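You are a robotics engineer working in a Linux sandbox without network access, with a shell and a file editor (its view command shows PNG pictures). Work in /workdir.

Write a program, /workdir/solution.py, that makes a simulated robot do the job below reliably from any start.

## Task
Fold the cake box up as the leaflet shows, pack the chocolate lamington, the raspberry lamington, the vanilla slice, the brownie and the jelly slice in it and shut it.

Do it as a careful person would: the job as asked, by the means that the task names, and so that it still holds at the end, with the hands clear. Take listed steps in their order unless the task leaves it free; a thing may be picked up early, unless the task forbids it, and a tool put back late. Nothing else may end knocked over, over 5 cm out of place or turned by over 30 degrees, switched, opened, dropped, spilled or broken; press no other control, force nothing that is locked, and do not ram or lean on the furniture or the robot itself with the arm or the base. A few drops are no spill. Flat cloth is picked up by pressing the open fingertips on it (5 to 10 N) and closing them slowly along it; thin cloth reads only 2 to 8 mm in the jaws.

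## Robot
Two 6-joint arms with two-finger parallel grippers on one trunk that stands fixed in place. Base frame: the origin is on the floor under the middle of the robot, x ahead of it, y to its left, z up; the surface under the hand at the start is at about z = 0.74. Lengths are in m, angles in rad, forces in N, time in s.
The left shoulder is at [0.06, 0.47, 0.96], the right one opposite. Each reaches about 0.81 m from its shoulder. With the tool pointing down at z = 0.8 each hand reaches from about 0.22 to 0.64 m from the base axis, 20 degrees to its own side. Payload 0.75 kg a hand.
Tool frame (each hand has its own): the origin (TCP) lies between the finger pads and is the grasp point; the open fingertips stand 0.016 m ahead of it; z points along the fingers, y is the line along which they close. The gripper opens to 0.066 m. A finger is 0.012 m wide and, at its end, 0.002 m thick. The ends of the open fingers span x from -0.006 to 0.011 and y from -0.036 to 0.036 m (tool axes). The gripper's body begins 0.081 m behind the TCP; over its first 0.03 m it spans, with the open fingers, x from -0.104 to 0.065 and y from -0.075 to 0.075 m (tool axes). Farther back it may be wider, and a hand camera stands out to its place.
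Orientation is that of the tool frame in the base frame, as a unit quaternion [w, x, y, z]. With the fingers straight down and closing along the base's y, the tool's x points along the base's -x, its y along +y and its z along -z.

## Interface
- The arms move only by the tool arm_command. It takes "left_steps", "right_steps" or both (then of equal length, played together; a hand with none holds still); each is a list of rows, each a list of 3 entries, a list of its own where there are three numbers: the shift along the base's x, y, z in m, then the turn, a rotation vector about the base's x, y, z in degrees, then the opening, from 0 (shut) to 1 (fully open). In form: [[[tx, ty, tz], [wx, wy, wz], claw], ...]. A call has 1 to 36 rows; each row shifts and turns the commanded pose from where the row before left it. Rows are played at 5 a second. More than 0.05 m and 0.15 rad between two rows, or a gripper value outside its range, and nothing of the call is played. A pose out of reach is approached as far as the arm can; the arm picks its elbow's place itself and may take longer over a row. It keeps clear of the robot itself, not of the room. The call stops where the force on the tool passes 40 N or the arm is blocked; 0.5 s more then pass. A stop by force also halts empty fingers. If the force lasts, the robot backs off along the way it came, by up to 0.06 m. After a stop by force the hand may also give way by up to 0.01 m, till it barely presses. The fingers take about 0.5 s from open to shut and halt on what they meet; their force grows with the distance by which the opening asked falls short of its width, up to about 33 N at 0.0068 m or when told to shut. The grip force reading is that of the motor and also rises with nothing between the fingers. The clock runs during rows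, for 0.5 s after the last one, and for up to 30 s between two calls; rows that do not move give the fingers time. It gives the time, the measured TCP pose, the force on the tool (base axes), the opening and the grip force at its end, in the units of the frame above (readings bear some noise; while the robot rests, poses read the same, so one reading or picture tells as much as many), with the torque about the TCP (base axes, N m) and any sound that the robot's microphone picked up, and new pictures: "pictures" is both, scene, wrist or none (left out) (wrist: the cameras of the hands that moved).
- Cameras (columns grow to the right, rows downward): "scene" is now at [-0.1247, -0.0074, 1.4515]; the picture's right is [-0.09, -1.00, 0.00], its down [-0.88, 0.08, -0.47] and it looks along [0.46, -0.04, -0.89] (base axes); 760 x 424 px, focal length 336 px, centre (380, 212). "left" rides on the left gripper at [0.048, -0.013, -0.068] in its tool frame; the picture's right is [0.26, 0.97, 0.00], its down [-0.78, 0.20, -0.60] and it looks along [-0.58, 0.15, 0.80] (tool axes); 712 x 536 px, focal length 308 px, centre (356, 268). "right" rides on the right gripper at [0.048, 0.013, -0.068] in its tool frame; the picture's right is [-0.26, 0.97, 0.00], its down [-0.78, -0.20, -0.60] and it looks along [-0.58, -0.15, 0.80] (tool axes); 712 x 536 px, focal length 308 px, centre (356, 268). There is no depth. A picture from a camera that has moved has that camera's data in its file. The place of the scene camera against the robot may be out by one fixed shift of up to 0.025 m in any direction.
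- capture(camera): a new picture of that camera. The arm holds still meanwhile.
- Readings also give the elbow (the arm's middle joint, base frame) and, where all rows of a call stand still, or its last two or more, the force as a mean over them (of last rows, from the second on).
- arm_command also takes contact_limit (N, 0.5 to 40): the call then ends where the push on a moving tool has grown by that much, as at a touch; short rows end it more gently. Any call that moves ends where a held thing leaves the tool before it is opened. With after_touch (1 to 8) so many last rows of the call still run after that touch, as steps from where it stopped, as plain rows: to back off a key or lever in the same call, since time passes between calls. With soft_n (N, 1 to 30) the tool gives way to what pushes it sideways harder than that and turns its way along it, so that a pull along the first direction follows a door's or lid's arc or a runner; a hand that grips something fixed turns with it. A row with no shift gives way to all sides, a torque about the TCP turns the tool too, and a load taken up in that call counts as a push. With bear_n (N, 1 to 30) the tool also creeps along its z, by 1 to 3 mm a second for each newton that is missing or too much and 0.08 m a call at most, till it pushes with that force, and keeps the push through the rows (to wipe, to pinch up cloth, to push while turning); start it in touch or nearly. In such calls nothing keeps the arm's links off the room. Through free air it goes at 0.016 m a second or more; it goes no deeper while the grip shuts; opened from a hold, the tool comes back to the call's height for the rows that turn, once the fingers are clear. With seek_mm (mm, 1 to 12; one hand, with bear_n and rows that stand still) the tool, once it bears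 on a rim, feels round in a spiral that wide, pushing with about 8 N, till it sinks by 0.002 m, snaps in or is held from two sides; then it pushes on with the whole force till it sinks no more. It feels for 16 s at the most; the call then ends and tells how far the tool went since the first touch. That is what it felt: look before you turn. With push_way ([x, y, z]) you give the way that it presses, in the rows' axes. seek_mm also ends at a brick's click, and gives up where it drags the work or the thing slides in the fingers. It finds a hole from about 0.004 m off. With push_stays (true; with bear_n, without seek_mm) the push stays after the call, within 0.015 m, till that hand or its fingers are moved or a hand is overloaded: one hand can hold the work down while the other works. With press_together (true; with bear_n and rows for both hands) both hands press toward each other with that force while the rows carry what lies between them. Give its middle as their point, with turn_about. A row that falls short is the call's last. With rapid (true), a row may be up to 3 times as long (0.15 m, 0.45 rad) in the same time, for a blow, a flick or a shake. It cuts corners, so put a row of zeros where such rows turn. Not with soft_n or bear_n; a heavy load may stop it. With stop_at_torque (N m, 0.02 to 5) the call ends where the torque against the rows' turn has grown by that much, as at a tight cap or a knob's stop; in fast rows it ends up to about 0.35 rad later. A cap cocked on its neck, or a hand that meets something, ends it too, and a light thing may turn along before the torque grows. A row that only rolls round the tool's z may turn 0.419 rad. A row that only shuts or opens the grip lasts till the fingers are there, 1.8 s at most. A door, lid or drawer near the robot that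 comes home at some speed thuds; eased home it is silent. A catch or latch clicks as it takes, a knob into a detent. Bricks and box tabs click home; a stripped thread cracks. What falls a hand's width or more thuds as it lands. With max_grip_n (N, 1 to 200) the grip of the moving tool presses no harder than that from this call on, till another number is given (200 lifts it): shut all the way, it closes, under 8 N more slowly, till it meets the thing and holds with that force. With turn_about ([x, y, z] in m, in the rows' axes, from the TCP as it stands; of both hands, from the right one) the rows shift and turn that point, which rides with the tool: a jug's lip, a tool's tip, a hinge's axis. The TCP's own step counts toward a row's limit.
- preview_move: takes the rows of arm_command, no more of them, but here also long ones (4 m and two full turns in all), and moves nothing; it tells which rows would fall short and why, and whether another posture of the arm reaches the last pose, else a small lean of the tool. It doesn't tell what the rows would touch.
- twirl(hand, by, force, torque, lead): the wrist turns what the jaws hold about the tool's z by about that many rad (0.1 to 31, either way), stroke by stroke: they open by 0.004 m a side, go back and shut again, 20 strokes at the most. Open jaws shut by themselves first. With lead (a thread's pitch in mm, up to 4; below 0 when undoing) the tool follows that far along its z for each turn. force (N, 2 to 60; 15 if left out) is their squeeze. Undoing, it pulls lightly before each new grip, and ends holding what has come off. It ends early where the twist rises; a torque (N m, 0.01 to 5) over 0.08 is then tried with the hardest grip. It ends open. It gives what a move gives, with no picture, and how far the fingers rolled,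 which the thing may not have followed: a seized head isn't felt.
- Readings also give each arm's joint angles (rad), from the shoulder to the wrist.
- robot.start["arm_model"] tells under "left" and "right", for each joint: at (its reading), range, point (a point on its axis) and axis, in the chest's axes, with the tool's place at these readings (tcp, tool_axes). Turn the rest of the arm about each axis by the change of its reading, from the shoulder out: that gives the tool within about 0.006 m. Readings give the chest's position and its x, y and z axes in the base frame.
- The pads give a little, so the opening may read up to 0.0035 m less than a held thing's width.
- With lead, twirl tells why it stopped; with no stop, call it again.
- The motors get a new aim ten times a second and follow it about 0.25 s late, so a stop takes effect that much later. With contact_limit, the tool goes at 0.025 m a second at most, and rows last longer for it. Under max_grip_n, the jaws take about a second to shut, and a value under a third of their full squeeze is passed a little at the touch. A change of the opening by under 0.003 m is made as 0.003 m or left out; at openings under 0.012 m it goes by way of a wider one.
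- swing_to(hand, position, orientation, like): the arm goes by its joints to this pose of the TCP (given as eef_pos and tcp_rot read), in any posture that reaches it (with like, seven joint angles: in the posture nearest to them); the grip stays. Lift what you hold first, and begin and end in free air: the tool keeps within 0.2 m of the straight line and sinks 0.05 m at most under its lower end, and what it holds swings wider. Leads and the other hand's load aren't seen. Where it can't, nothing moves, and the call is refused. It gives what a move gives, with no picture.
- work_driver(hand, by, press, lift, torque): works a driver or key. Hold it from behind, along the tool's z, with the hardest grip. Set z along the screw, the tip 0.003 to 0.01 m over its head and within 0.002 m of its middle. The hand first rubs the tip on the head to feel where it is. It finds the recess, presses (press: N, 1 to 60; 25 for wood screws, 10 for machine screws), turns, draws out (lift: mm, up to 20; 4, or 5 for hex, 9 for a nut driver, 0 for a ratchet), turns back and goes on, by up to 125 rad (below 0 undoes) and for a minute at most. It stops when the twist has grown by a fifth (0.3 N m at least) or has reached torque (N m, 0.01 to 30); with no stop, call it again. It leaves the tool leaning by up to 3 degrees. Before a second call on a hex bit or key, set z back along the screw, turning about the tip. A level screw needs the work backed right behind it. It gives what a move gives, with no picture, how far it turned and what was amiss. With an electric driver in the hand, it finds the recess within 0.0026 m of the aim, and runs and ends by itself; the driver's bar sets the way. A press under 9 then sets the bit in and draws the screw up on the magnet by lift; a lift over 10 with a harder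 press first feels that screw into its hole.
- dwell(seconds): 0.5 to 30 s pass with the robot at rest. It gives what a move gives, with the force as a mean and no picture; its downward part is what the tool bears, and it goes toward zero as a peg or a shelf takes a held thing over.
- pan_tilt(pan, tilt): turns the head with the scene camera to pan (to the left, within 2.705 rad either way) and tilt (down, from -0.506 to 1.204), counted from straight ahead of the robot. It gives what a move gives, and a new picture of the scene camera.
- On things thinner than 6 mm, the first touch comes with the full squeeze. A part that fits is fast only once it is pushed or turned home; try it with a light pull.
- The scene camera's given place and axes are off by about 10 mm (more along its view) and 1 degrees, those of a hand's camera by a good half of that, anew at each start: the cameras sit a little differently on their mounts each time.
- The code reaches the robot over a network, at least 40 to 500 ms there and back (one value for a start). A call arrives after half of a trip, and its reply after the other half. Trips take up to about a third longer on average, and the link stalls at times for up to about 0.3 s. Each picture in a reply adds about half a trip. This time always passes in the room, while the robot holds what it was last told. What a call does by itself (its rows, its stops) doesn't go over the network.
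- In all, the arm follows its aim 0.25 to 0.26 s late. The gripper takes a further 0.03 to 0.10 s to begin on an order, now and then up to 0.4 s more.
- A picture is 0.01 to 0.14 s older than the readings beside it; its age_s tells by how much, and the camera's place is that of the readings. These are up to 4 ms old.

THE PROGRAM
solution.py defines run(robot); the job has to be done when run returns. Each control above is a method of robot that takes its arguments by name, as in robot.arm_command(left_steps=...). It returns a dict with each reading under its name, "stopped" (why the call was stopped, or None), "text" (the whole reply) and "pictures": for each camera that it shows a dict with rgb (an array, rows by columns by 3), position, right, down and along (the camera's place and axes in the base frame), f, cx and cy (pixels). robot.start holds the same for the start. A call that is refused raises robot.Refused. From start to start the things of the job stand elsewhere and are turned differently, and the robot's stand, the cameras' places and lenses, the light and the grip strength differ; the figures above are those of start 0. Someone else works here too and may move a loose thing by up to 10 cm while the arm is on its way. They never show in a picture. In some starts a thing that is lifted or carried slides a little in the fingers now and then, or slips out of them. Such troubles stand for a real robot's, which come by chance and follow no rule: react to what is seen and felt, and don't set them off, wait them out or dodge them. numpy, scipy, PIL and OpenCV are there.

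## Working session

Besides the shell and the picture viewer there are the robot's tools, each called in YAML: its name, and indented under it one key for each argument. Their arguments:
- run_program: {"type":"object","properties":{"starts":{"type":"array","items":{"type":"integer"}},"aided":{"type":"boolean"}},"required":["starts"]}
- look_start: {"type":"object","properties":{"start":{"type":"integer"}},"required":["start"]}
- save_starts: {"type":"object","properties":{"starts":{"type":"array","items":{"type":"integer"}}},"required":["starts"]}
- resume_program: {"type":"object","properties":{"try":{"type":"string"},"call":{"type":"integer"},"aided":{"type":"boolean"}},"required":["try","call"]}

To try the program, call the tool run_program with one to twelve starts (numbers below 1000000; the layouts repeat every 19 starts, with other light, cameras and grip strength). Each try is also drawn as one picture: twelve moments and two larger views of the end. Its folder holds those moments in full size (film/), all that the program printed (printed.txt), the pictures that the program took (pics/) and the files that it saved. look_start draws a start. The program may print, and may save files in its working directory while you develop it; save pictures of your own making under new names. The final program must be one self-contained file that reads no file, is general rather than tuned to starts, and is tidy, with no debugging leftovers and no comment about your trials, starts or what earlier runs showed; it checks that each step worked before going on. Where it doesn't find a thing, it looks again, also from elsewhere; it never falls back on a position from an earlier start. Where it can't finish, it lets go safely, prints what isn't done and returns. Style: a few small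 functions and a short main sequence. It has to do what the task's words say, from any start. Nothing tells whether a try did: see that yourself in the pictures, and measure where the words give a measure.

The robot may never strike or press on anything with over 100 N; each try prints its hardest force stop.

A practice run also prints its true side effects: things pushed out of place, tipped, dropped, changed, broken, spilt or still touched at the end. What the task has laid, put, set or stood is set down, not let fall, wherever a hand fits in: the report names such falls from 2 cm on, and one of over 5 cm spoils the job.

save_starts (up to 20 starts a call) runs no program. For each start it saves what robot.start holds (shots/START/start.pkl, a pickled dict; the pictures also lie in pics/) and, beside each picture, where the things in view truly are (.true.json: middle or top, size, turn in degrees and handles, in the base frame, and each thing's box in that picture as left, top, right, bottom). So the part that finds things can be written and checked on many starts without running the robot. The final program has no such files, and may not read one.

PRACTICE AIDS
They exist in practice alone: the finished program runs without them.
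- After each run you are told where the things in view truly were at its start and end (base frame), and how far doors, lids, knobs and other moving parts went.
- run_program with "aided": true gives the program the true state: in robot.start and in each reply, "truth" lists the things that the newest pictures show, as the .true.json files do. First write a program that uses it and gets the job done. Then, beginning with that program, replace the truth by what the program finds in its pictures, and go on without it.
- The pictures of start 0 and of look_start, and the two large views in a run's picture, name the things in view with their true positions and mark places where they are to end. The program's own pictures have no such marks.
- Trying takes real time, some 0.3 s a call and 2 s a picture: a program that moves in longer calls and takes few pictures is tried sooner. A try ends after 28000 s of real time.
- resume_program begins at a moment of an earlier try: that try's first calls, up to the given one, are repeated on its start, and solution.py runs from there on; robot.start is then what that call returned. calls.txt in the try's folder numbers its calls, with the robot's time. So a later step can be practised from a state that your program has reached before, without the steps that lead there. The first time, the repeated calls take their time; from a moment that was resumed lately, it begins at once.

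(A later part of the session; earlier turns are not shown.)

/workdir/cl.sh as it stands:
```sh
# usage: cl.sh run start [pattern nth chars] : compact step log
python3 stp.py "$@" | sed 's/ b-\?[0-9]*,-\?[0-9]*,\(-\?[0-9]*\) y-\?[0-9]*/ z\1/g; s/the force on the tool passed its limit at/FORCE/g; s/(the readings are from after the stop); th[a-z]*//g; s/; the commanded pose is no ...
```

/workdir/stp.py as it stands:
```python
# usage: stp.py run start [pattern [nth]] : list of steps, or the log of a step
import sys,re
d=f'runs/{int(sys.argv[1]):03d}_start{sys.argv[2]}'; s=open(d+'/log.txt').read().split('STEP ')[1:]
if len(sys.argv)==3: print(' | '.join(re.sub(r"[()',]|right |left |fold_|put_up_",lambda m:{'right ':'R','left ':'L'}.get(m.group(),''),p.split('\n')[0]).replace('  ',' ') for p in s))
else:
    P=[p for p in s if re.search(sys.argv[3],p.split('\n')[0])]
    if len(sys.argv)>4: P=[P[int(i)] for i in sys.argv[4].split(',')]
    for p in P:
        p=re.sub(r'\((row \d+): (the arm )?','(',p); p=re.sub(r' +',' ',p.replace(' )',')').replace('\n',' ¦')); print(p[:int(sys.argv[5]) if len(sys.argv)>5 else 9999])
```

run_program:
  starts: [13,6,2,19,22,26,28,29,31,33,34,37]
  aided: true

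```text
start 13: the program ran to its end; ended at 759 s after 387 calls; force stops 0; side effects: none; picture: runs/067_start13/film.png
truly, at the start (base frame, m): cake box middle [0.43, 0.323, 0.741], turned -15.0 degrees; chocolate lamington middle [0.491, -0.108, 0.764], turned 53.0 degrees; cake box inside top [0.43, 0.325, 0.743], turned -15.0 degrees; raspberry lamington middle [0.538, -0.046, 0.764], turned 53.0 degrees; vanilla slice middle [0.424, -0.056, 0.763], turned 53.0 degrees; brownie middle [0.47, 0.005, 0.762], turned 53.0 degrees; jelly slice middle [0.366, 0.017, 0.763], turned 53.0 degrees; cake box left side middle [0.315, 0.354, 0.741], turned to 0.0 degrees (shut 90.0, open 0.0); cake box front wall middle [0.398, 0.204, 0.741], turned to -0.0 degrees (shut 90.0, open 0.0); cake box left front ear middle [0.284, 0.236, 0.741], turned to -0.0 degrees (shut 90.0, open 0.0); cake box wall top middle [0.39, 0.175, 0.741], turned to -0.0 degrees (shut 90.0, open 0.0); cake box inner wall middle [0.382, 0.147, 0.741], turned to -0.0 degrees (shut 90.0, open 0.0); cake box back wall middle [0.461, 0.443, 0.741], turned to -0.0 degrees (shut 90.0, open 0.0); cake box right side middle [0.544, 0.293, 0.741], turned to 0.0 degrees (shut 90.0, open 0.0); cake box left back ear middle [0.347, 0.472, 0.741], turned to 0.0 degrees (shut 90.0, open 0.0); cake box right front ear middle [0.512, 0.175, 0.741], turned to -0.0 degrees (shut 90.0, open 0.0)
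truly, at the end (base frame, m): cake box middle [0.339, 0.425, 0.742], turned -2.0 degrees; chocolate lamington middle [0.491, -0.108, 0.764], turned 53.0 degrees; cake box inside top [0.339, 0.426, 0.743], turned -2.0 degrees; raspberry lamington middle [0.538, -0.046, 0.764], turned 53.0 degrees; vanilla slice middle [0.424, -0.056, 0.763], turned 53.0 degrees; brownie middle [0.47, 0.005, 0.762], turned 53.0 degrees; jelly slice middle [0.366, 0.017, 0.763], turned 53.0 degrees; cake box inner wall middle [0.336, 0.322, 0.798], turned to 63.5 degrees (shut 90.0, open 0.0); cake box wall top middle [0.335, 0.297, 0.787], turned to 47.5 degrees (shut 90.0, open 0.0); cake box front wall middle [0.336, 0.312, 0.763], turned to 52.7 degrees (shut 90.0, open 0.0); cake box right front ear middle [0.402, 0.325, 0.771], turned to 82.3 degrees (shut 90.0, open 0.0); cake box left front ear middle [0.272, 0.33, 0.771], turned to 83.5 degrees (shut 90.0, open 0.0); cake box right side middle [0.434, 0.422, 0.768], turned to 83.2 degrees (shut 90.0, open 0.0); cake box left side middle [0.246, 0.427, 0.768], turned to 84.9 degrees (shut 90.0, open 0.0); cake box back wall middle [0.343, 0.548, 0.741], turned to -0.0 degrees (shut 90.0, open 0.0); cake box right back ear middle [0.438, 0.544, 0.768], turned to -0.9 degrees (shut 90.0, open 0.0)
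truly, parts that move: cake box left side turns from 90 (shut) to 0 (open) degrees: 0 at the start, -0.1 to 141.8 on the way, 84.9 at the end; cake box front wall turns from 90 (shut) to 0 (open) degrees: -0 at the start, -0.1 to 91.8 on the way, 52.7 at the end; cake box left front ear turns from 90 (shut) to 0 (open) degrees: -0 at the start, -16.9 to 136.6 on the way, 83.5 at the end; cake box wall top turns from 90 (shut) to 0 (open) degrees: -0 at the start, -0 to 95.4 on the way, 47.5 at the end; cake box inner wall turns from 90 (shut) to 0 (open) degrees: -0 at the start, -0 to 109.1 on the way, 63.5 at the end; cake box back wall turns from 90 (shut) to 0 (open) degrees: -0 at the start, -6.7 to 1.3 on the way, -0 at the end; cake box right side turns from 90 (shut) to 0 (open) degrees: 0 at the start, -0.1 to 138.7 on the way, 83.2 at the end; cake box left back ear turns from 90 (shut) to 0 (open) degrees: 0 at the start, -14.7 to 0.9 on the way, -1.3 at the end
14:32:43
FAILED the front wall has sprung out of its slots
RS=83 LS=85 RFE=82 LFE=84 FW=53 WT=48 IW=64 real 1079 cpu 25 calls 387

start 6: the program ran to its end; ended at 1565 s after 795 calls; force stops 1, the hardest at 40 N; side effects: none; picture: runs/067_start6/film.png
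truly, at the start (base frame, m): cake box middle [0.478, 0.206, 0.741], turned -12.0 degrees; chocolate lamington middle [0.371, -0.081, 0.764], turned -116.0 degrees; cake box inside top [0.478, 0.208, 0.743], turned -12.0 degrees; raspberry lamington middle [0.337, -0.15, 0.764], turned -116.0 degrees; vanilla slice middle [0.447, -0.118, 0.763], turned -116.0 degrees; brownie middle [0.414, -0.187, 0.762], turned -116.0 degrees; jelly slice middle [0.518, -0.178, 0.763], turned -116.0 degrees; cake box left front ear middle [0.337, 0.111, 0.741], turned to -0.0 degrees (shut 90.0, open 0.0); cake box left side middle [0.362, 0.231, 0.741], turned to 0.0 degrees (shut 90.0, open 0.0); cake box front wall middle [0.452, 0.086, 0.741], turned to -0.0 degrees (shut 90.0, open 0.0); cake box wall top middle [0.446, 0.056, 0.741], turned to -0.0 degrees (shut 90.0, open 0.0); cake board middle [0.431, -0.152, 0.745], turned -116.0 degrees; cake box inner wall middle [0.44, 0.028, 0.741], turned to -0.0 degrees (shut 90.0, open 0.0); cake box right front ear middle [0.568, 0.061, 0.741], turned to -0.0 degrees (shut 90.0, open 0.0); cake box left back ear middle [0.388, 0.351, 0.741], turned to 0.0 degrees (shut 90.0, open 0.0); cake box right side middle [0.594, 0.181, 0.741], turned to 0.0 degrees (shut 90.0, open 0.0)
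truly, at the end (base frame, m): cake box middle [0.347, 0.115, 0.741], turned 6.0 degrees; chocolate lamington middle [0.316, 0.073, 0.757], turned -175.0 degrees; cake box inside top [0.347, 0.117, 0.743], turned 6.0 degrees; raspberry lamington middle [0.381, 0.081, 0.757], turned -175.0 degrees; vanilla slice middle [0.352, 0.148, 0.756], turned -162.0 degrees; brownie middle [0.394, 0.147, 0.755], turned -173.0 degrees; jelly slice middle [0.295, 0.143, 0.756], turned 6.0 degrees; cake board middle [0.431, -0.152, 0.745], turned -116.0 degrees
truly, parts that move: cake box left front ear turns from 90 (shut) to 0 (open) degrees: -0 at the start, -14.4 to 133.4 on the way, 89.6 at the end; cake box left side turns from 90 (shut) to 0 (open) degrees: 0 at the start, -0.1 to 140.6 on the way, 89.4 at the end; cake box front wall turns from 90 (shut) to 0 (open) degrees: -0 at the start, -0 to 92.4 on the way, 89.5 at the end; cake box wall top turns from 90 (shut) to 0 (open) degrees: -0 at the start, -0 to 92.9 on the way, 89.2 at the end; cake box inner wall turns from 90 (shut) to 0 (open) degrees: -0 at the start, -0 to 108.4 on the way, 90 at the end; cake box right front ear turns from 90 (shut) to 0 (open) degrees: -0 at the start, -9.2 to 131.2 on the way, 89.6 at the end; cake box left back ear turns from 90 (shut) to 0 (open) degrees: 0 at the start, -12.4 to 137.8 on the way, 89.4 at the end; cake box right side turns from 90 (shut) to 0 (open) degrees: 0 at the start, -0.3 to 138.4 on the way, 89.4 at the end
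14:32:58
DONE
RS=89 LS=89 RFE=90 LFE=90 RBE=89 LBE=89 FW=90 WT=89 IW=90 BW=87 LID=93 FL=86 RW=100 LW=100 real 2255 cpu 59 calls 795

start 2: the program ran to its end; ended at 693 s after 312 calls; force stops 0; side effects: none; picture: runs/067_start2/film.png
truly, at the start (base frame, m): cake box middle [0.405, 0.266, 0.741], turned 23.0 degrees; chocolate lamington middle [0.429, -0.068, 0.764], turned -156.0 degrees; cake box inside top [0.405, 0.267, 0.743], turned 23.0 degrees; raspberry lamington middle [0.359, -0.1, 0.764], turned -156.0 degrees; vanilla slice middle [0.464, -0.146, 0.763], turned -156.0 degrees; brownie middle [0.394, -0.177, 0.762], turned -156.0 degrees; jelly slice middle [0.48, -0.237, 0.763], turned -156.0 degrees; cake box left side middle [0.296, 0.22, 0.741], turned to 0.0 degrees (shut 90.0, open 0.0); cake box left front ear middle [0.344, 0.107, 0.741], turned to -0.0 degrees (shut 90.0, open 0.0); cake box front wall middle [0.453, 0.152, 0.741], turned to -0.0 degrees (shut 90.0, open 0.0); cake box wall top middle [0.464, 0.124, 0.741], turned to -0.0 degrees (shut 90.0, open 0.0); cake box inner wall middle [0.476, 0.097, 0.741], turned to -0.0 degrees (shut 90.0, open 0.0); cake box left back ear middle [0.249, 0.333, 0.741], turned to 0.0 degrees (shut 90.0, open 0.0); cake box back wall middle [0.358, 0.379, 0.741], turned to -0.0 degrees (shut 90.0, open 0.0); cake box right side middle [0.514, 0.311, 0.741], turned to 0.0 degrees (shut 90.0, open 0.0); cake box right front ear middle [0.562, 0.198, 0.741], turned to -0.0 degrees (shut 90.0, open 0.0)
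truly, at the end (base frame, m): cake box middle [0.356, 0.381, 0.742], turned 2.0 degrees; chocolate lamington middle [0.429, -0.068, 0.764], turned -156.0 degrees; cake box inside top [0.356, 0.382, 0.743], turned 2.0 degrees; raspberry lamington middle [0.359, -0.1, 0.764], turned -156.0 degrees; vanilla slice middle [0.464, -0.146, 0.763], turned -156.0 degrees; brownie middle [0.394, -0.177, 0.762], turned -156.0 degrees; jelly slice middle [0.48, -0.237, 0.763], turned -156.0 degrees; cake box inner wall middle [0.359, 0.278, 0.799], turned to 61.2 degrees (shut 90.0, open 0.0); cake box wall top middle [0.36, 0.253, 0.787], turned to 46.2 degrees (shut 90.0, open 0.0); cake box front wall middle [0.36, 0.268, 0.763], turned to 52.8 degrees (shut 90.0, open 0.0); cake box left front ear middle [0.294, 0.281, 0.771], turned to 82.7 degrees (shut 90.0, open 0.0); cake box right side middle [0.45, 0.384, 0.768], turned to 84.0 degrees (shut 90.0, open 0.0); cake box left side middle [0.261, 0.377, 0.768], turned to 83.7 degrees (shut 90.0, open 0.0); cake box back wall middle [0.351, 0.504, 0.741], turned to -0.0 degrees (shut 90.0, open 0.0); cake box right back ear middle [0.446, 0.506, 0.768], turned to -1.0 degrees (shut 90.0, open 0.0); cake box left back ear middle [0.256, 0.5, 0.768], turned to -1.0 degrees (shut 90.0, open 0.0)
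truly, parts that move: cake box left side turns from 90 (shut) to 0 (open) degrees: 0 at the start, -0.1 to 139.9 on the way, 83.7 at the end; cake box left front ear turns from 90 (shut) to 0 (open) degrees: -0 at the start, -12.9 to 133.4 on the way, 82.7 at the end; cake box front wall turns from 90 (shut) to 0 (open) degrees: -0 at the start, -1.1 to 92.6 on the way, 52.8 at the end; cake box wall top turns from 90 (shut) to 0 (open) degrees: -0 at the start, -0 to 87.6 on the way, 46.2 at the end; cake box inner wall turns from 90 (shut) to 0 (open) degrees: -0 at the start, -0 to 109.1 on the way, 61.2 at the end; cake box left back ear turns from 90 (shut) to 0 (open) degrees: 0 at the start, -10.9 to 0.1 on the way, -1 at the end; cake box back wall turns from 90 (shut) to 0 (open) degrees: -0 at the start, -8.9 to 0.5 on the way, -0 at the end; cake box right side turns from 90 (shut) to 0 (open) degrees: 0 at the start, -0.3 to 140.6 on the way, 84 at the end
14:33:16
FAILED the front wall has sprung out of its slots
RS=84 LS=84 RFE=83 LFE=83 FW=53 WT=46 IW=61 real 979 cpu 19 calls 312

start 19: the program ran to its end; ended at 1444 s after 821 calls; force stops 1, the hardest at 40 N; side effects: none; picture: runs/067_start19/film.png
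truly, at the start (base frame, m): cake box middle [0.381, 0.274, 0.741], turned 20.0 degrees; chocolate lamington middle [0.316, -0.028, 0.764], turned -70.0 degrees; cake box inside top [0.38, 0.276, 0.743], turned 20.0 degrees; raspberry lamington middle [0.343, -0.1, 0.764], turned -70.0 degrees; vanilla slice middle [0.396, 0.002, 0.763], turned -70.0 degrees; brownie middle [0.423, -0.07, 0.762], turned -70.0 degrees; jelly slice middle [0.488, 0.012, 0.763], turned -70.0 degrees; cake box right side middle [0.492, 0.315, 0.741], turned to 0.0 degrees (shut 90.0, open 0.0); cake board middle [0.409, -0.034, 0.745], turned -70.0 degrees; cake box right back ear middle [0.45, 0.43, 0.741], turned to 0.0 degrees (shut 90.0, open 0.0); cake box back wall middle [0.339, 0.39, 0.741], turned to -0.0 degrees (shut 90.0, open 0.0); cake box right front ear middle [0.534, 0.199, 0.741], turned to -0.0 degrees (shut 90.0, open 0.0); cake box left front ear middle [0.312, 0.118, 0.741], turned to -0.0 degrees (shut 90.0, open 0.0); cake box inner wall middle [0.444, 0.103, 0.741], turned to -0.0 degrees (shut 90.0, open 0.0); cake box front wall middle [0.423, 0.158, 0.741], turned to -0.0 degrees (shut 90.0, open 0.0); cake box wall top middle [0.434, 0.13, 0.741], turned to -0.0 degrees (shut 90.0, open 0.0)
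truly, at the end (base frame, m): cake box middle [0.361, 0.242, 0.741], turned 0.0 degrees; vanilla slice middle [0.366, 0.272, 0.756], turned 12.0 degrees; brownie middle [0.411, 0.271, 0.755], turned 1.0 degrees; jelly slice middle [0.311, 0.275, 0.756], turned 2.0 degrees; cake box back wall middle [0.36, 0.339, 0.768], turned to 90.0 degrees (shut 90.0, open 0.0); cake box left back ear middle [0.298, 0.335, 0.768], turned to 89.6 degrees (shut 90.0, open 0.0); cake box right back ear middle [0.423, 0.336, 0.768], turned to 89.6 degrees (shut 90.0, open 0.0); cake box lid middle [0.361, 0.247, 0.791], turned to 92.1 degrees (shut 90.0, open 0.0); cake box left lid wing middle [0.277, 0.244, 0.77], turned to 99.6 degrees (shut 90.0, open 0.0); cake box left side middle [0.269, 0.242, 0.768], turned to 89.5 degrees (shut 90.0, open 0.0); cake box right side middle [0.452, 0.242, 0.768], turned to 89.5 degrees (shut 90.0, open 0.0)
truly, parts that move: cake box right side turns from 90 (shut) to 0 (open) degrees: 0 at the start, 0 to 139 on the way, 89.5 at the end; cake box right back ear turns from 90 (shut) to 0 (open) degrees: 0 at the start, -9 to 140.3 on the way, 89.6 at the end; cake box back wall turns from 90 (shut) to 0 (open) degrees: -0 at the start, -3.1 to 90.5 on the way, 90 at the end; cake box right front ear turns from 90 (shut) to 0 (open) degrees: -0 at the start, -10.8 to 130.2 on the way, 89.6 at the end; cake box left front ear turns from 90 (shut) to 0 (open) degrees: -0 at the start, -12.3 to 134 on the way, 89.6 at the end; cake box inner wall turns from 90 (shut) to 0 (open) degrees: -0 at the start, -0 to 108.2 on the way, 90.3 at the end; cake box front wall turns from 90 (shut) to 0 (open) degrees: -0 at the start, -0.1 to 92.6 on the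 way, 89.5 at the end; cake box wall top turns from 90 (shut) to 0 (open) degrees: -0 at the start, -0 to 90.5 on the way, 88.9 at the end
14:32:59
DONE
RS=90 LS=90 RFE=90 LFE=90 RBE=90 LBE=90 FW=90 WT=89 IW=90 BW=90 LID=92 FL=88 RW=100 LW=100 real 2134 cpu 65 calls 821

start 22: the program ran to its end; ended at 1656 s after 773 calls; force stops 0; side effects: none; picture: runs/067_start22/film.png
truly, at the start (base frame, m): cake box middle [0.312, 0.204, 0.741], turned 21.0 degrees; chocolate lamington middle [0.422, -0.195, 0.764], turned 139.0 degrees; cake box inside top [0.311, 0.205, 0.743], turned 21.0 degrees; raspberry lamington middle [0.363, -0.145, 0.764], turned 139.0 degrees; vanilla slice middle [0.367, -0.259, 0.763], turned 139.0 degrees; brownie middle [0.308, -0.209, 0.762], turned 139.0 degrees; jelly slice middle [0.291, -0.313, 0.763], turned 139.0 degrees; cake box left front ear middle [0.245, 0.047, 0.741], turned to -0.0 degrees (shut 90.0, open 0.0); cake box wall top middle [0.366, 0.061, 0.741], turned to -0.0 degrees (shut 90.0, open 0.0); cake board middle [0.338, -0.235, 0.745], turned 139.0 degrees; cake box front wall middle [0.356, 0.089, 0.741], turned to -0.0 degrees (shut 90.0, open 0.0); cake box inner wall middle [0.377, 0.033, 0.741], turned to -0.0 degrees (shut 90.0, open 0.0); cake box left side middle [0.201, 0.162, 0.741], turned to 0.0 degrees (shut 90.0, open 0.0); cake box right front ear middle [0.466, 0.131, 0.741], turned to -0.0 degrees (shut 90.0, open 0.0); cake box right side middle [0.422, 0.246, 0.741], turned to 0.0 degrees (shut 90.0, open 0.0); cake box left back ear middle [0.158, 0.276, 0.741], turned to 0.0 degrees (shut 90.0, open 0.0)
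truly, at the end (base frame, m): cake box middle [0.345, 0.057, 0.741], turned -9.0 degrees; raspberry lamington middle [0.372, 0.016, 0.757], turned -9.0 degrees; vanilla slice middle [0.349, 0.085, 0.756], turned -9.0 degrees; brownie middle [0.399, 0.08, 0.755], turned 171.0 degrees; cake board middle [0.338, -0.235, 0.745], turned 139.0 degrees; potted basil middle [0.757, 0.661, 0.88], turned -111.0 degrees
truly, parts that move: cake box left front ear turns from 90 (shut) to 0 (open) degrees: -0 at the start, -15.9 to 134.2 on the way, 89.7 at the end; cake box wall top turns from 90 (shut) to 0 (open) degrees: -0 at the start, -0 to 97.1 on the way, 79.6 at the end; cake box front wall turns from 90 (shut) to 0 (open) degrees: -0 at the start, -0.5 to 91.7 on the way, 89.6 at the end; cake box inner wall turns from 90 (shut) to 0 (open) degrees: -0 at the start, -0 to 107.9 on the way, 99.5 at the end; cake box left side turns from 90 (shut) to 0 (open) degrees: 0 at the start, 0 to 141.3 on the way, 89.3 at the end; cake box right front ear turns from 90 (shut) to 0 (open) degrees: -0 at the start, -14.6 to 135.5 on the way, 89.6 at the end; cake box right side turns from 90 (shut) to 0 (open) degrees: 0 at the start, -0.1 to 140.7 on the way, 89.3 at the end; cake box left back ear turns from 90 (shut) to 0 (open) degrees: 0 at the start, -13.8 to 140.1 on the way, 89.6 at the end
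14:33:18
DONE
RS=89 LS=89 RFE=90 LFE=90 RBE=90 LBE=90 FW=90 WT=80 IW=100 BW=88 LID=92 FL=88 RW=100 LW=100 real 2406 cpu 65 calls 773

start 26: the program ran to its end; ended at 1433 s after 718 calls; force stops 2, the hardest at 40 N; side effects: none; picture: runs/067_start26/film.png
truly, at the start (base frame, m): cake box middle [0.422, 0.206, 0.741], turned 18.0 degrees; chocolate lamington middle [0.419, -0.337, 0.764], turned -10.0 degrees; cake box inside top [0.422, 0.208, 0.743], turned 18.0 degrees; raspberry lamington middle [0.495, -0.35, 0.764], turned -10.0 degrees; vanilla slice middle [0.434, -0.253, 0.763], turned -10.0 degrees; brownie middle [0.51, -0.267, 0.762], turned -10.0 degrees; jelly slice middle [0.472, -0.169, 0.763], turned -10.0 degrees; cake box left front ear middle [0.347, 0.054, 0.741], turned to -0.0 degrees (shut 90.0, open 0.0); cake box left side middle [0.31, 0.17, 0.741], turned to 0.0 degrees (shut 90.0, open 0.0); cake box front wall middle [0.459, 0.089, 0.741], turned to -0.0 degrees (shut 90.0, open 0.0); cake box wall top middle [0.469, 0.06, 0.741], turned to -0.0 degrees (shut 90.0, open 0.0); cake box inner wall middle [0.477, 0.032, 0.741], turned to -0.0 degrees (shut 90.0, open 0.0); cake board middle [0.471, -0.26, 0.745], turned -10.0 degrees; cake box left back ear middle [0.273, 0.287, 0.741], turned to 0.0 degrees (shut 90.0, open 0.0); cake box right front ear middle [0.572, 0.125, 0.741], turned to -0.0 degrees (shut 90.0, open 0.0); cake box right side middle [0.535, 0.242, 0.741], turned to 0.0 degrees (shut 90.0, open 0.0)
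truly, at the end (base frame, m): cake box middle [0.352, 0.055, 0.741], turned -8.0 degrees; cake box inside top [0.352, 0.056, 0.743], turned -8.0 degrees; cake board middle [0.471, -0.26, 0.745], turned -10.0 degrees
truly, parts that move: cake box left front ear turns from 90 (shut) to 0 (open) degrees: -0 at the start, -19.8 to 133.5 on the way, 89.6 at the end; cake box left side turns from 90 (shut) to 0 (open) degrees: 0 at the start, -0.2 to 143.1 on the way, 89.4 at the end; cake box front wall turns from 90 (shut) to 0 (open) degrees: -0 at the start, -0.4 to 91.9 on the way, 89.5 at the end; cake box wall top turns from 90 (shut) to 0 (open) degrees: -0 at the start, -0 to 96.6 on the way, 90.4 at the end; cake box inner wall turns from 90 (shut) to 0 (open) degrees: -0 at the start, -0 to 108.6 on the way, 88.8 at the end; cake box left back ear turns from 90 (shut) to 0 (open) degrees: 0 at the start, -19.4 to 143.4 on the way, 89.5 at the end; cake box right front ear turns from 90 (shut) to 0 (open) degrees: -0 at the start, -17.6 to 133.4 on the way, 89.6 at the end; cake box right side turns from 90 (shut) to 0 (open) degrees: 0 at the start, -0.1 to 142 on the way, 89.5 at the end
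14:33:18
DONE
RS=90 LS=89 RFE=90 LFE=90 RBE=90 LBE=90 FW=90 WT=90 IW=89 BW=88 LID=93 FL=87 RW=100 LW=101 real 2093 cpu 45 calls 718

start 28: the program ran to its end; ended at 1394 s after 688 calls; force stops 1, the hardest at 47 N; side effects: none; picture: runs/067_start28/film.png
truly, at the start (base frame, m): cake box middle [0.319, 0.227, 0.741], turned 11.0 degrees; chocolate lamington middle [0.472, -0.276, 0.764], turned 69.0 degrees; cake box inside top [0.318, 0.228, 0.743], turned 11.0 degrees; raspberry lamington middle [0.499, -0.204, 0.764], turned 69.0 degrees; vanilla slice middle [0.393, -0.246, 0.763], turned 69.0 degrees; brownie middle [0.42, -0.174, 0.762], turned 69.0 degrees; jelly slice middle [0.317, -0.193, 0.763], turned 69.0 degrees; cake box wall top middle [0.347, 0.076, 0.741], turned to -0.0 degrees (shut 90.0, open 0.0); cake box inner wall middle [0.353, 0.047, 0.741], turned to -0.0 degrees (shut 90.0, open 0.0); cake box front wall middle [0.342, 0.106, 0.741], turned to -0.0 degrees (shut 90.0, open 0.0); cake box left front ear middle [0.226, 0.085, 0.741], turned to -0.0 degrees (shut 90.0, open 0.0); cake box right front ear middle [0.457, 0.128, 0.741], turned to -0.0 degrees (shut 90.0, open 0.0); cake board middle [0.406, -0.211, 0.745], turned 69.0 degrees; cake box left side middle [0.203, 0.205, 0.741], turned to 0.0 degrees (shut 90.0, open 0.0); cake box right side middle [0.435, 0.249, 0.741], turned to 0.0 degrees (shut 90.0, open 0.0); leaflet middle [0.651, 0.183, 0.873], turned -85.0 degrees
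truly, at the end (base frame, m): cake box middle [0.323, 0.06, 0.741], turned 8.0 degrees; cake box inside top [0.322, 0.062, 0.743], turned 8.0 degrees; cake board middle [0.406, -0.211, 0.745], turned 69.0 degrees; potted basil middle [0.757, 0.711, 0.88], turned -111.0 degrees
truly, parts that move: cake box wall top turns from 90 (shut) to 0 (open) degrees: -0 at the start, -0 to 97.4 on the way, 78.5 at the end; cake box inner wall turns from 90 (shut) to 0 (open) degrees: -0 at the start, -0 to 108.7 on the way, 100.6 at the end; cake box front wall turns from 90 (shut) to 0 (open) degrees: -0 at the start, -0 to 91.8 on the way, 89.6 at the end; cake box left front ear turns from 90 (shut) to 0 (open) degrees: -0 at the start, -17.9 to 136.9 on the way, 89.6 at the end; cake box right front ear turns from 90 (shut) to 0 (open) degrees: -0 at the start, -17.6 to 130.6 on the way, 89.6 at the end; cake box left side turns from 90 (shut) to 0 (open) degrees: 0 at the start, 0 to 142.4 on the way, 89.5 at the end; cake box right side turns from 90 (shut) to 0 (open) degrees: 0 at the start, -0.1 to 143.4 on the way, 89.5 at the end; cake box lid flap turns from 90 (shut) to 0 (open) degrees: 0 at the start, 0 to 113.1 on the way, 86.6 at the end
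14:32:43
DONE
RS=90 LS=90 RFE=90 LFE=90 RBE=90 LBE=89 FW=90 WT=78 IW=101 BW=88 LID=93 FL=87 RW=100 LW=102 real 1944 cpu 45 calls 688

start 29: the program ran to its end; ended at 1548 s after 696 calls; force stops 0; side effects: none; picture: runs/067_start29/film.png
truly, at the start (base frame, m): cake box middle [0.409, 0.338, 0.741], turned 4.0 degrees; chocolate lamington middle [0.464, -0.157, 0.764], turned 58.0 degrees; cake box inside top [0.409, 0.34, 0.743], turned 4.0 degrees; raspberry lamington middle [0.505, -0.091, 0.764], turned 58.0 degrees; vanilla slice middle [0.392, -0.112, 0.763], turned 58.0 degrees; brownie middle [0.432, -0.047, 0.762], turned 58.0 degrees; jelly slice middle [0.327, -0.046, 0.763], turned 58.0 degrees; cake box front wall middle [0.418, 0.215, 0.741], turned to -0.0 degrees (shut 90.0, open 0.0); cake box wall top middle [0.42, 0.185, 0.741], turned to -0.0 degrees (shut 90.0, open 0.0); cake box left front ear middle [0.3, 0.207, 0.741], turned to -0.0 degrees (shut 90.0, open 0.0); cake box inner wall middle [0.423, 0.156, 0.741], turned to -0.0 degrees (shut 90.0, open 0.0); cake box left side middle [0.291, 0.329, 0.741], turned to 0.0 degrees (shut 90.0, open 0.0); cake box right front ear middle [0.536, 0.225, 0.741], turned to -0.0 degrees (shut 90.0, open 0.0); cake box right side middle [0.526, 0.347, 0.741], turned to 0.0 degrees (shut 90.0, open 0.0); cake box back wall middle [0.399, 0.461, 0.741], turned to -0.0 degrees (shut 90.0, open 0.0); cake board middle [0.412, -0.08, 0.745], turned 58.0 degrees
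truly, at the end (base frame, m): cake box middle [0.338, 0.174, 0.741], turned 1.0 degrees; chocolate lamington middle [0.304, 0.142, 0.757], turned -179.0 degrees; cake box inside top [0.338, 0.176, 0.743], turned 1.0 degrees; raspberry lamington middle [0.368, 0.14, 0.757], turned 180.0 degrees; vanilla slice middle [0.336, 0.207, 0.756], turned -180.0 degrees; brownie middle [0.383, 0.21, 0.755], turned 179.0 degrees; jelly slice middle [0.287, 0.2, 0.756], turned -180.0 degrees; cake box back wall middle [0.337, 0.272, 0.768], turned to 88.5 degrees (shut 90.0, open 0.0); cake box right back ear middle [0.399, 0.269, 0.768], turned to 89.5 degrees (shut 90.0, open 0.0)
truly, parts that move: cake box front wall turns from 90 (shut) to 0 (open) degrees: -0 at the start, -0 to 92.2 on the way, 89.5 at the end; cake box wall top turns from 90 (shut) to 0 (open) degrees: -0 at the start, -0 to 90.3 on the way, 90.1 at the end; cake box left front ear turns from 90 (shut) to 0 (open) degrees: -0 at the start, -14.3 to 134.9 on the way, 89.6 at the end; cake box inner wall turns from 90 (shut) to 0 (open) degrees: -0 at the start, -0 to 108.4 on the way, 89.1 at the end; cake box left side turns from 90 (shut) to 0 (open) degrees: 0 at the start, -0.1 to 140.6 on the way, 89.3 at the end; cake box right front ear turns from 90 (shut) to 0 (open) degrees: -0 at the start, -15.9 to 132.8 on the way, 89.6 at the end; cake box right side turns from 90 (shut) to 0 (open) degrees: 0 at the start, -0.1 to 141.4 on the way, 89.4 at the end; cake box back wall turns from 90 (shut) to 0 (open) degrees: -0 at the start, -2.9 to 90.5 on the way, 88.5 at the end
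14:33:18
DONE
RS=89 LS=89 RFE=90 LFE=90 RBE=90 LBE=90 FW=90 WT=90 IW=89 BW=88 LID=93 FL=87 RW=100 LW=100 real 2194 cpu 50 calls 696

start 31: the program ran to its end; ended at 1527 s after 870 calls; force stops 0; side effects: none; picture: runs/067_start31/film.png
truly, at the start (base frame, m): cake box middle [0.392, 0.241, 0.741], turned 5.0 degrees; chocolate lamington middle [0.326, -0.08, 0.764], turned -80.0 degrees; cake box inside top [0.391, 0.242, 0.743], turned 5.0 degrees; raspberry lamington middle [0.34, -0.156, 0.764], turned -80.0 degrees; vanilla slice middle [0.41, -0.065, 0.763], turned -80.0 degrees; brownie middle [0.424, -0.141, 0.762], turned -80.0 degrees; jelly slice middle [0.503, -0.071, 0.763], turned -80.0 degrees; cake board middle [0.417, -0.102, 0.745], turned -80.0 degrees; cake box inner wall middle [0.406, 0.059, 0.741], turned to -0.0 degrees (shut 90.0, open 0.0); cake box wall top middle [0.404, 0.088, 0.741], turned to -0.0 degrees (shut 90.0, open 0.0); cake box left front ear middle [0.284, 0.109, 0.741], turned to -0.0 degrees (shut 90.0, open 0.0); cake box front wall middle [0.402, 0.118, 0.741], turned to -0.0 degrees (shut 90.0, open 0.0); cake box left side middle [0.274, 0.231, 0.741], turned to 0.0 degrees (shut 90.0, open 0.0); cake box right front ear middle [0.519, 0.128, 0.741], turned to -0.0 degrees (shut 90.0, open 0.0); cake box left back ear middle [0.264, 0.353, 0.741], turned to 0.0 degrees (shut 90.0, open 0.0); cake box right side middle [0.509, 0.25, 0.741], turned to 0.0 degrees (shut 90.0, open 0.0)
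truly, at the end (base frame, m): cake box middle [0.345, 0.091, 0.741], turned 7.0 degrees; chocolate lamington middle [0.315, 0.047, 0.757], turned 6.0 degrees; cake box inside top [0.345, 0.093, 0.743], turned 7.0 degrees; raspberry lamington middle [0.377, 0.06, 0.757], turned 5.0 degrees; vanilla slice middle [0.343, 0.126, 0.756], turned 13.0 degrees; brownie middle [0.386, 0.13, 0.755], turned 7.0 degrees; leaflet middle [0.641, 0.445, 0.873], turned -91.0 degrees
truly, parts that move: cake box inner wall turns from 90 (shut) to 0 (open) degrees: -0 at the start, -0 to 108.3 on the way, 99.2 at the end; cake box wall top turns from 90 (shut) to 0 (open) degrees: -0 at the start, -0 to 97 on the way, 79.9 at the end; cake box left front ear turns from 90 (shut) to 0 (open) degrees: -0 at the start, -16.3 to 132.4 on the way, 89.6 at the end; cake box front wall turns from 90 (shut) to 0 (open) degrees: -0 at the start, -0.4 to 92.3 on the way, 89.6 at the end; cake box left side turns from 90 (shut) to 0 (open) degrees: 0 at the start, -0.1 to 141.3 on the way, 89.4 at the end; cake box right front ear turns from 90 (shut) to 0 (open) degrees: -0 at the start, -15.4 to 131.8 on the way, 89.6 at the end; cake box left back ear turns from 90 (shut) to 0 (open) degrees: 0 at the start, -13.8 to 139.6 on the way, 89.6 at the end; cake box right side turns from 90 (shut) to 0 (open) degrees: 0 at the start, -0.1 to 141.2 on the way, 89.4 at the end
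14:32:43
DONE
RS=89 LS=89 RFE=90 LFE=90 RBE=90 LBE=90 FW=90 WT=80 IW=99 BW=90 LID=92 FL=88 RW=100 LW=100 real 2202 cpu 63 calls 870

start 33: the program ran to its end; ended at 1559 s after 746 calls; force stops 1, the hardest at 40 N; side effects: none; picture: runs/067_start33/film.png
truly, at the start (base frame, m): cake box middle [0.388, 0.159, 0.741], turned 10.0 degrees; chocolate lamington middle [0.528, -0.206, 0.764], turned 105.0 degrees; cake box inside top [0.387, 0.161, 0.743], turned 10.0 degrees; raspberry lamington middle [0.509, -0.132, 0.764], turned 105.0 degrees; vanilla slice middle [0.446, -0.228, 0.763], turned 105.0 degrees; brownie middle [0.426, -0.153, 0.762], turned 105.0 degrees; jelly slice middle [0.353, -0.229, 0.763], turned 105.0 degrees; cake box left side middle [0.271, 0.138, 0.741], turned to 0.0 degrees (shut 90.0, open 0.0); cake box front wall middle [0.41, 0.038, 0.741], turned to -0.0 degrees (shut 90.0, open 0.0); cake box left front ear middle [0.293, 0.018, 0.741], turned to -0.0 degrees (shut 90.0, open 0.0); cake box wall top middle [0.415, 0.008, 0.741], turned to -0.0 degrees (shut 90.0, open 0.0); cake box inner wall middle [0.42, -0.02, 0.741], turned to -0.0 degrees (shut 90.0, open 0.0); cake board middle [0.436, -0.191, 0.745], turned 105.0 degrees; cake box right side middle [0.504, 0.18, 0.741], turned to 0.0 degrees (shut 90.0, open 0.0); cake box right front ear middle [0.526, 0.06, 0.741], turned to -0.0 degrees (shut 90.0, open 0.0); cake box left back ear middle [0.25, 0.259, 0.741], turned to 0.0 degrees (shut 90.0, open 0.0)
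truly, at the end (base frame, m): cake box middle [0.351, 0.061, 0.741], turned -5.0 degrees; cake box inside top [0.351, 0.062, 0.743], turned -5.0 degrees; cake board middle [0.436, -0.191, 0.745], turned 105.0 degrees
truly, parts that move: cake box left side turns from 90 (shut) to 0 (open) degrees: 0 at the start, -0.1 to 141.7 on the way, 89.4 at the end; cake box front wall turns from 90 (shut) to 0 (open) degrees: -0 at the start, -0.2 to 92.2 on the way, 89.5 at the end; cake box left front ear turns from 90 (shut) to 0 (open) degrees: -0 at the start, -13.6 to 134.6 on the way, 89.6 at the end; cake box wall top turns from 90 (shut) to 0 (open) degrees: -0 at the start, -1.5 to 94.1 on the way, 88.5 at the end; cake box inner wall turns from 90 (shut) to 0 (open) degrees: -0 at the start, -0 to 108.6 on the way, 90.7 at the end; cake box right side turns from 90 (shut) to 0 (open) degrees: 0 at the start, 0 to 139.5 on the way, 89.4 at the end; cake box right front ear turns from 90 (shut) to 0 (open) degrees: -0 at the start, -11.9 to 134.6 on the way, 89.6 at the end; cake box left back ear turns from 90 (shut) to 0 (open) degrees: 0 at the start, -12.1 to 139.7 on the way, 89.4 at the end
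14:32:59
DONE
RS=89 LS=89 RFE=90 LFE=90 RBE=90 LBE=89 FW=90 WT=88 IW=91 BW=88 LID=93 FL=86 RW=100 LW=100 real 2342 cpu 47 calls 746

start 34: the program ran to its end; ended at 1673 s after 766 calls; force stops 0; side effects: none; picture: runs/067_start34/film.png
truly, at the start (base frame, m): cake box middle [0.375, 0.157, 0.741], turned 17.0 degrees; chocolate lamington middle [0.523, -0.331, 0.764], turned 12.0 degrees; cake box inside top [0.375, 0.159, 0.743], turned 17.0 degrees; raspberry lamington middle [0.599, -0.315, 0.764], turned 12.0 degrees; vanilla slice middle [0.506, -0.247, 0.763], turned 12.0 degrees; brownie middle [0.581, -0.231, 0.762], turned 12.0 degrees; jelly slice middle [0.51, -0.155, 0.763], turned 12.0 degrees; cake box left side middle [0.262, 0.122, 0.741], turned to 0.0 degrees (shut 90.0, open 0.0); cake box left front ear middle [0.299, 0.005, 0.741], turned to -0.0 degrees (shut 90.0, open 0.0); cake box front wall middle [0.412, 0.039, 0.741], turned to -0.0 degrees (shut 90.0, open 0.0); cake box wall top middle [0.421, 0.011, 0.741], turned to -0.0 degrees (shut 90.0, open 0.0); cake box inner wall middle [0.43, -0.017, 0.741], turned to -0.0 degrees (shut 90.0, open 0.0); cake box left back ear middle [0.226, 0.239, 0.741], turned to 0.0 degrees (shut 90.0, open 0.0); cake board middle [0.543, -0.24, 0.745], turned 12.0 degrees; cake box back wall middle [0.338, 0.275, 0.741], turned to -0.0 degrees (shut 90.0, open 0.0); cake box right side middle [0.488, 0.192, 0.741], turned to 0.0 degrees (shut 90.0, open 0.0)
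truly, at the end (base frame, m): cake box middle [0.337, 0.051, 0.741], turned -7.0 degrees; cake box inside top [0.337, 0.052, 0.743], turned -7.0 degrees; cake board middle [0.543, -0.24, 0.745], turned 12.0 degrees
truly, parts that move: cake box left side turns from 90 (shut) to 0 (open) degrees: 0 at the start, -0.2 to 140.2 on the way, 89.4 at the end; cake box left front ear turns from 90 (shut) to 0 (open) degrees: -0 at the start, -13.4 to 131.9 on the way, 89.9 at the end; cake box front wall turns from 90 (shut) to 0 (open) degrees: -0 at the start, -0.6 to 91.9 on the way, 89.6 at the end; cake box wall top turns from 90 (shut) to 0 (open) degrees: -0 at the start, -0 to 96.7 on the way, 79.7 at the end; cake box inner wall turns from 90 (shut) to 0 (open) degrees: -0 at the start, -0 to 108.2 on the way, 99.4 at the end; cake box left back ear turns from 90 (shut) to 0 (open) degrees: 0 at the start, -11.5 to 140.4 on the way, 89.4 at the end; cake box back wall turns from 90 (shut) to 0 (open) degrees: -0 at the start, -2.8 to 90.5 on the way, 88.7 at the end; cake box right side turns from 90 (shut) to 0 (open) degrees: 0 at the start, -0.1 to 142.6 on the way, 89.4 at the end
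14:33:00
DONE
RS=89 LS=89 RFE=90 LFE=90 RBE=90 LBE=89 FW=90 WT=80 IW=99 BW=89 LID=93 FL=88 RW=99 LW=100 real 2329 cpu 49 calls 766

start 37: the program ran to its end; ended at 1389 s after 759 calls; force stops 1, the hardest at 40 N; side effects: none; picture: runs/067_start37/film.png
truly, at the start (base frame, m): cake box middle [0.5, 0.288, 0.741], turned 3.0 degrees; chocolate lamington middle [0.501, -0.148, 0.764], turned 76.0 degrees; cake box inside top [0.5, 0.29, 0.743], turned 3.0 degrees; raspberry lamington middle [0.52, -0.073, 0.764], turned 76.0 degrees; vanilla slice middle [0.419, -0.127, 0.763], turned 76.0 degrees; brownie middle [0.438, -0.052, 0.762], turned 76.0 degrees; jelly slice middle [0.337, -0.082, 0.763], turned 76.0 degrees; cake box left front ear middle [0.387, 0.161, 0.741], turned to -0.0 degrees (shut 90.0, open 0.0); cake board middle [0.428, -0.09, 0.745], turned 76.0 degrees; cake box left side middle [0.382, 0.283, 0.741], turned to 0.0 degrees (shut 90.0, open 0.0); cake box wall top middle [0.507, 0.135, 0.741], turned to -0.0 degrees (shut 90.0, open 0.0); cake box front wall middle [0.505, 0.165, 0.741], turned to -0.0 degrees (shut 90.0, open 0.0); cake box inner wall middle [0.508, 0.106, 0.741], turned to -0.0 degrees (shut 90.0, open 0.0); cake box left back ear middle [0.377, 0.406, 0.741], turned to 0.0 degrees (shut 90.0, open 0.0); cake box right front ear middle [0.623, 0.171, 0.741], turned to -0.0 degrees (shut 90.0, open 0.0); cake box back wall middle [0.494, 0.412, 0.741], turned to -0.0 degrees (shut 90.0, open 0.0)
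truly, at the end (base frame, m): cake box middle [0.346, 0.149, 0.741], turned 0.0 degrees; chocolate lamington middle [0.31, 0.115, 0.757], turned 178.0 degrees; cake box inside top [0.346, 0.151, 0.743], turned 0.0 degrees; raspberry lamington middle [0.375, 0.113, 0.757], turned -1.0 degrees; vanilla slice middle [0.349, 0.175, 0.756], turned -4.0 degrees; brownie middle [0.393, 0.174, 0.755], turned 2.0 degrees; jelly slice middle [0.298, 0.173, 0.756], turned -1.0 degrees; cake box back wall middle [0.347, 0.246, 0.768], turned to 89.9 degrees (shut 90.0, open 0.0); cake box right back ear middle [0.409, 0.242, 0.768], turned to 89.6 degrees (shut 90.0, open 0.0)
truly, parts that move: cake box left front ear turns from 90 (shut) to 0 (open) degrees: -0 at the start, -12.4 to 132.8 on the way, 89.6 at the end; cake box left side turns from 90 (shut) to 0 (open) degrees: 0 at the start, -0.1 to 139.7 on the way, 89.3 at the end; cake box wall top turns from 90 (shut) to 0 (open) degrees: -0 at the start, -0 to 97.2 on the way, 80.3 at the end; cake box front wall turns from 90 (shut) to 0 (open) degrees: -0 at the start, -0.2 to 92.4 on the way, 89.5 at the end; cake box inner wall turns from 90 (shut) to 0 (open) degrees: -0 at the start, -0 to 108.7 on the way, 98.8 at the end; cake box left back ear turns from 90 (shut) to 0 (open) degrees: 0 at the start, -10.5 to 141.3 on the way, 89.5 at the end; cake box right front ear turns from 90 (shut) to 0 (open) degrees: -0 at the start, -15.4 to 132.4 on the way, 89.7 at the end; cake box back wall turns from 90 (shut) to 0 (open) degrees: -0 at the start, -2.8 to 90.5 on the way, 89.9 at the end
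14:32:43
DONE
RS=89 LS=89 RFE=90 LFE=90 RBE=90 LBE=90 FW=90 WT=80 IW=99 BW=90 LID=91 FL=89 RW=100 LW=101 real 1983 cpu 60 calls 759
```

```bash
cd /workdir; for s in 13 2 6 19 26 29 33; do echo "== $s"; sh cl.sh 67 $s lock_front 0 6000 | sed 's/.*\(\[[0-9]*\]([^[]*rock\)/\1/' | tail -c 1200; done
```

```text
== 13
[293](-4,-76,13 w8 g32 F1,-1,2 z0 IW=108)rock [294](-4,-77,12 w11 g33 F5,-4,7 z-1 FW=90 WT=77 IW=103) [296](-5,-75,12 w11 g33 F2,-2,6 z0)press [305](-3,-70,57 w66 g0 F3,0,23 z0 WT=70 IW=108)press [309](-3,-70,57 w66 g0 F1,1,30 z0)press [313](-3,-71,57 w66 g0 F1,1,37 z0)judge 639:67,55,61 1031:88,73,107 1052:83,64,85 585:66,44,29 637:66,49,-1 ¦ <316 s0.98 l0.99 b5,-1 y-0 RS=88~86 LS=88~89 RFE=79~84 LFE=90~84 FW=90~83 WT=70~64 IW=107~85 LID=-0~-4> ¦
== 2
[287](-3,-72,16 w9 g19 F1,-1,-0 z0 IW=108)rock [288](-3,-75,16 w11 g22 F1,3,16 z-1 FW=90 WT=76 IW=104) [290](-3,-74,16 w12 g22 F2,-2,3 z0)press [301](-3,-72,61 w66 g0 F-1,2,21 z0 RS=85 LS=85 RFE=84 LFE=84 FW=53 WT=46 IW=68)press [305](-4,-69,55 w66 g0 F5,-0,30 z-1 RS=90 LS=90 RFE=88 LFE=88 FW=56 IW=75)press [309](-4,-68,55 w66 g0 F6,-1,34 z-1 WT=43 IW=78)judge 813:55,52,56 800:71,71,107 725:57,56,73 719:55,52,34 457:54,39,2 ¦ <312 s0.97 l0.98 b5,10 y1 RS=84~84 LS=84~79 RFE=83~80 LFE=83~81 FW=53~55 WT=46~52 IW=61~56 LID=-0~-4> ¦
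== 6
[308](-5,-79,16 w8 g16 F1,-1,2 z0 FW=90 WT=72 IW=108)rock [309](-5,-80,15 w11 g27 F4,-2,8 z-1 WT=78 IW=102) [311](-7,-78,13 w11 g27 F0,-1,5 z0) [321] heard: click, click ¦press [324](-4,-76,55 w66 g0 F5,-2,24 z-1 WT=89 IW=90)judge 1074: ¦ <327 s0.97 l0.99 b9,-0 y0 RFE=78~90 WT=89~79 IW=90~101 BW=-0~4 LID=0~-5> ¦
== 19
[329](-3,-73,15 w18 g19 F2,4,14 z-1 WT=80 IW=87)rock [331](-4,-77,14 w11 g25 F4,-1,8 z-1 FW=90 WT=77 IW=104) [333](-8,-77,13 w11 g27 F4,-2,5 z0) [341] heard: click, click ¦press [344](-3,-73,56 w66 g0 F4,-2,26 z0 WT=89 IW=90)judge 1180: ¦ <347 s0.98 l0.99 b1,3 y1 WT=89~79 IW=90~101 LID=0~-4> ¦
== 26
[312](-6,-79,15 w8 g32 F1,-1,4 z0 WT=72 IW=109)rock [313](-6,-80,15 w11 g32 F3,-2,11 z-1 FW=90 WT=76 IW=104) [315](-7,-79,14 w11 g32 F2,-2,7 z0 WT=78 IW=102) [322] heard: click, click ¦press [326](-2,-74,55 w66 g0 F2,-0,22 z0 WT=91 IW=89)judge 1047: ¦ <329 s0.98 l0.99 b7,-4 y-0 RBE=-5~-4 LBE=-8~-5 WT=91~79 IW=89~101 LID=0~-4> ¦
== 29
[269](-7,-79,13 w9 g22 F-2,1,1 z0 WT=72 IW=108)rock [270](-7,-80,12 w11 g21 F1,-2,10 z-1 FW=90 WT=76 IW=104) [272](-7,-78,11 w11 g22 F0,-0,3 z0) [280] heard: click, click ¦press [283](-2,-75,55 w66 g0 F4,-2,24 z0 WT=90 IW=89)judge 1050: ¦ <286 s0.98 l0.99 b-2,6 y0 WT=90~79 IW=89~101 LID=0~-4> ¦
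== 33
[294](-7,-78,12 w9 g24 F3,-2,4 z-1 FW=90 WT=72 IW=109)rock [295](-7,-79,12 w10 g24 F4,-3,9 z-1 WT=76 IW=104) [297](-8,-76,11 w11 g24 F1,-2,5 z0 WT=78 IW=103) [307] heard: click, click ¦press [309](-3,-74,56 w66 g0 F3,-4,24 z-1 WT=89 IW=91)judge 1036: ¦ <312 s0.96 l0.99 b-6,-2 y0 WT=89~79 IW=91~101 LID=-0~-4> ¦
```

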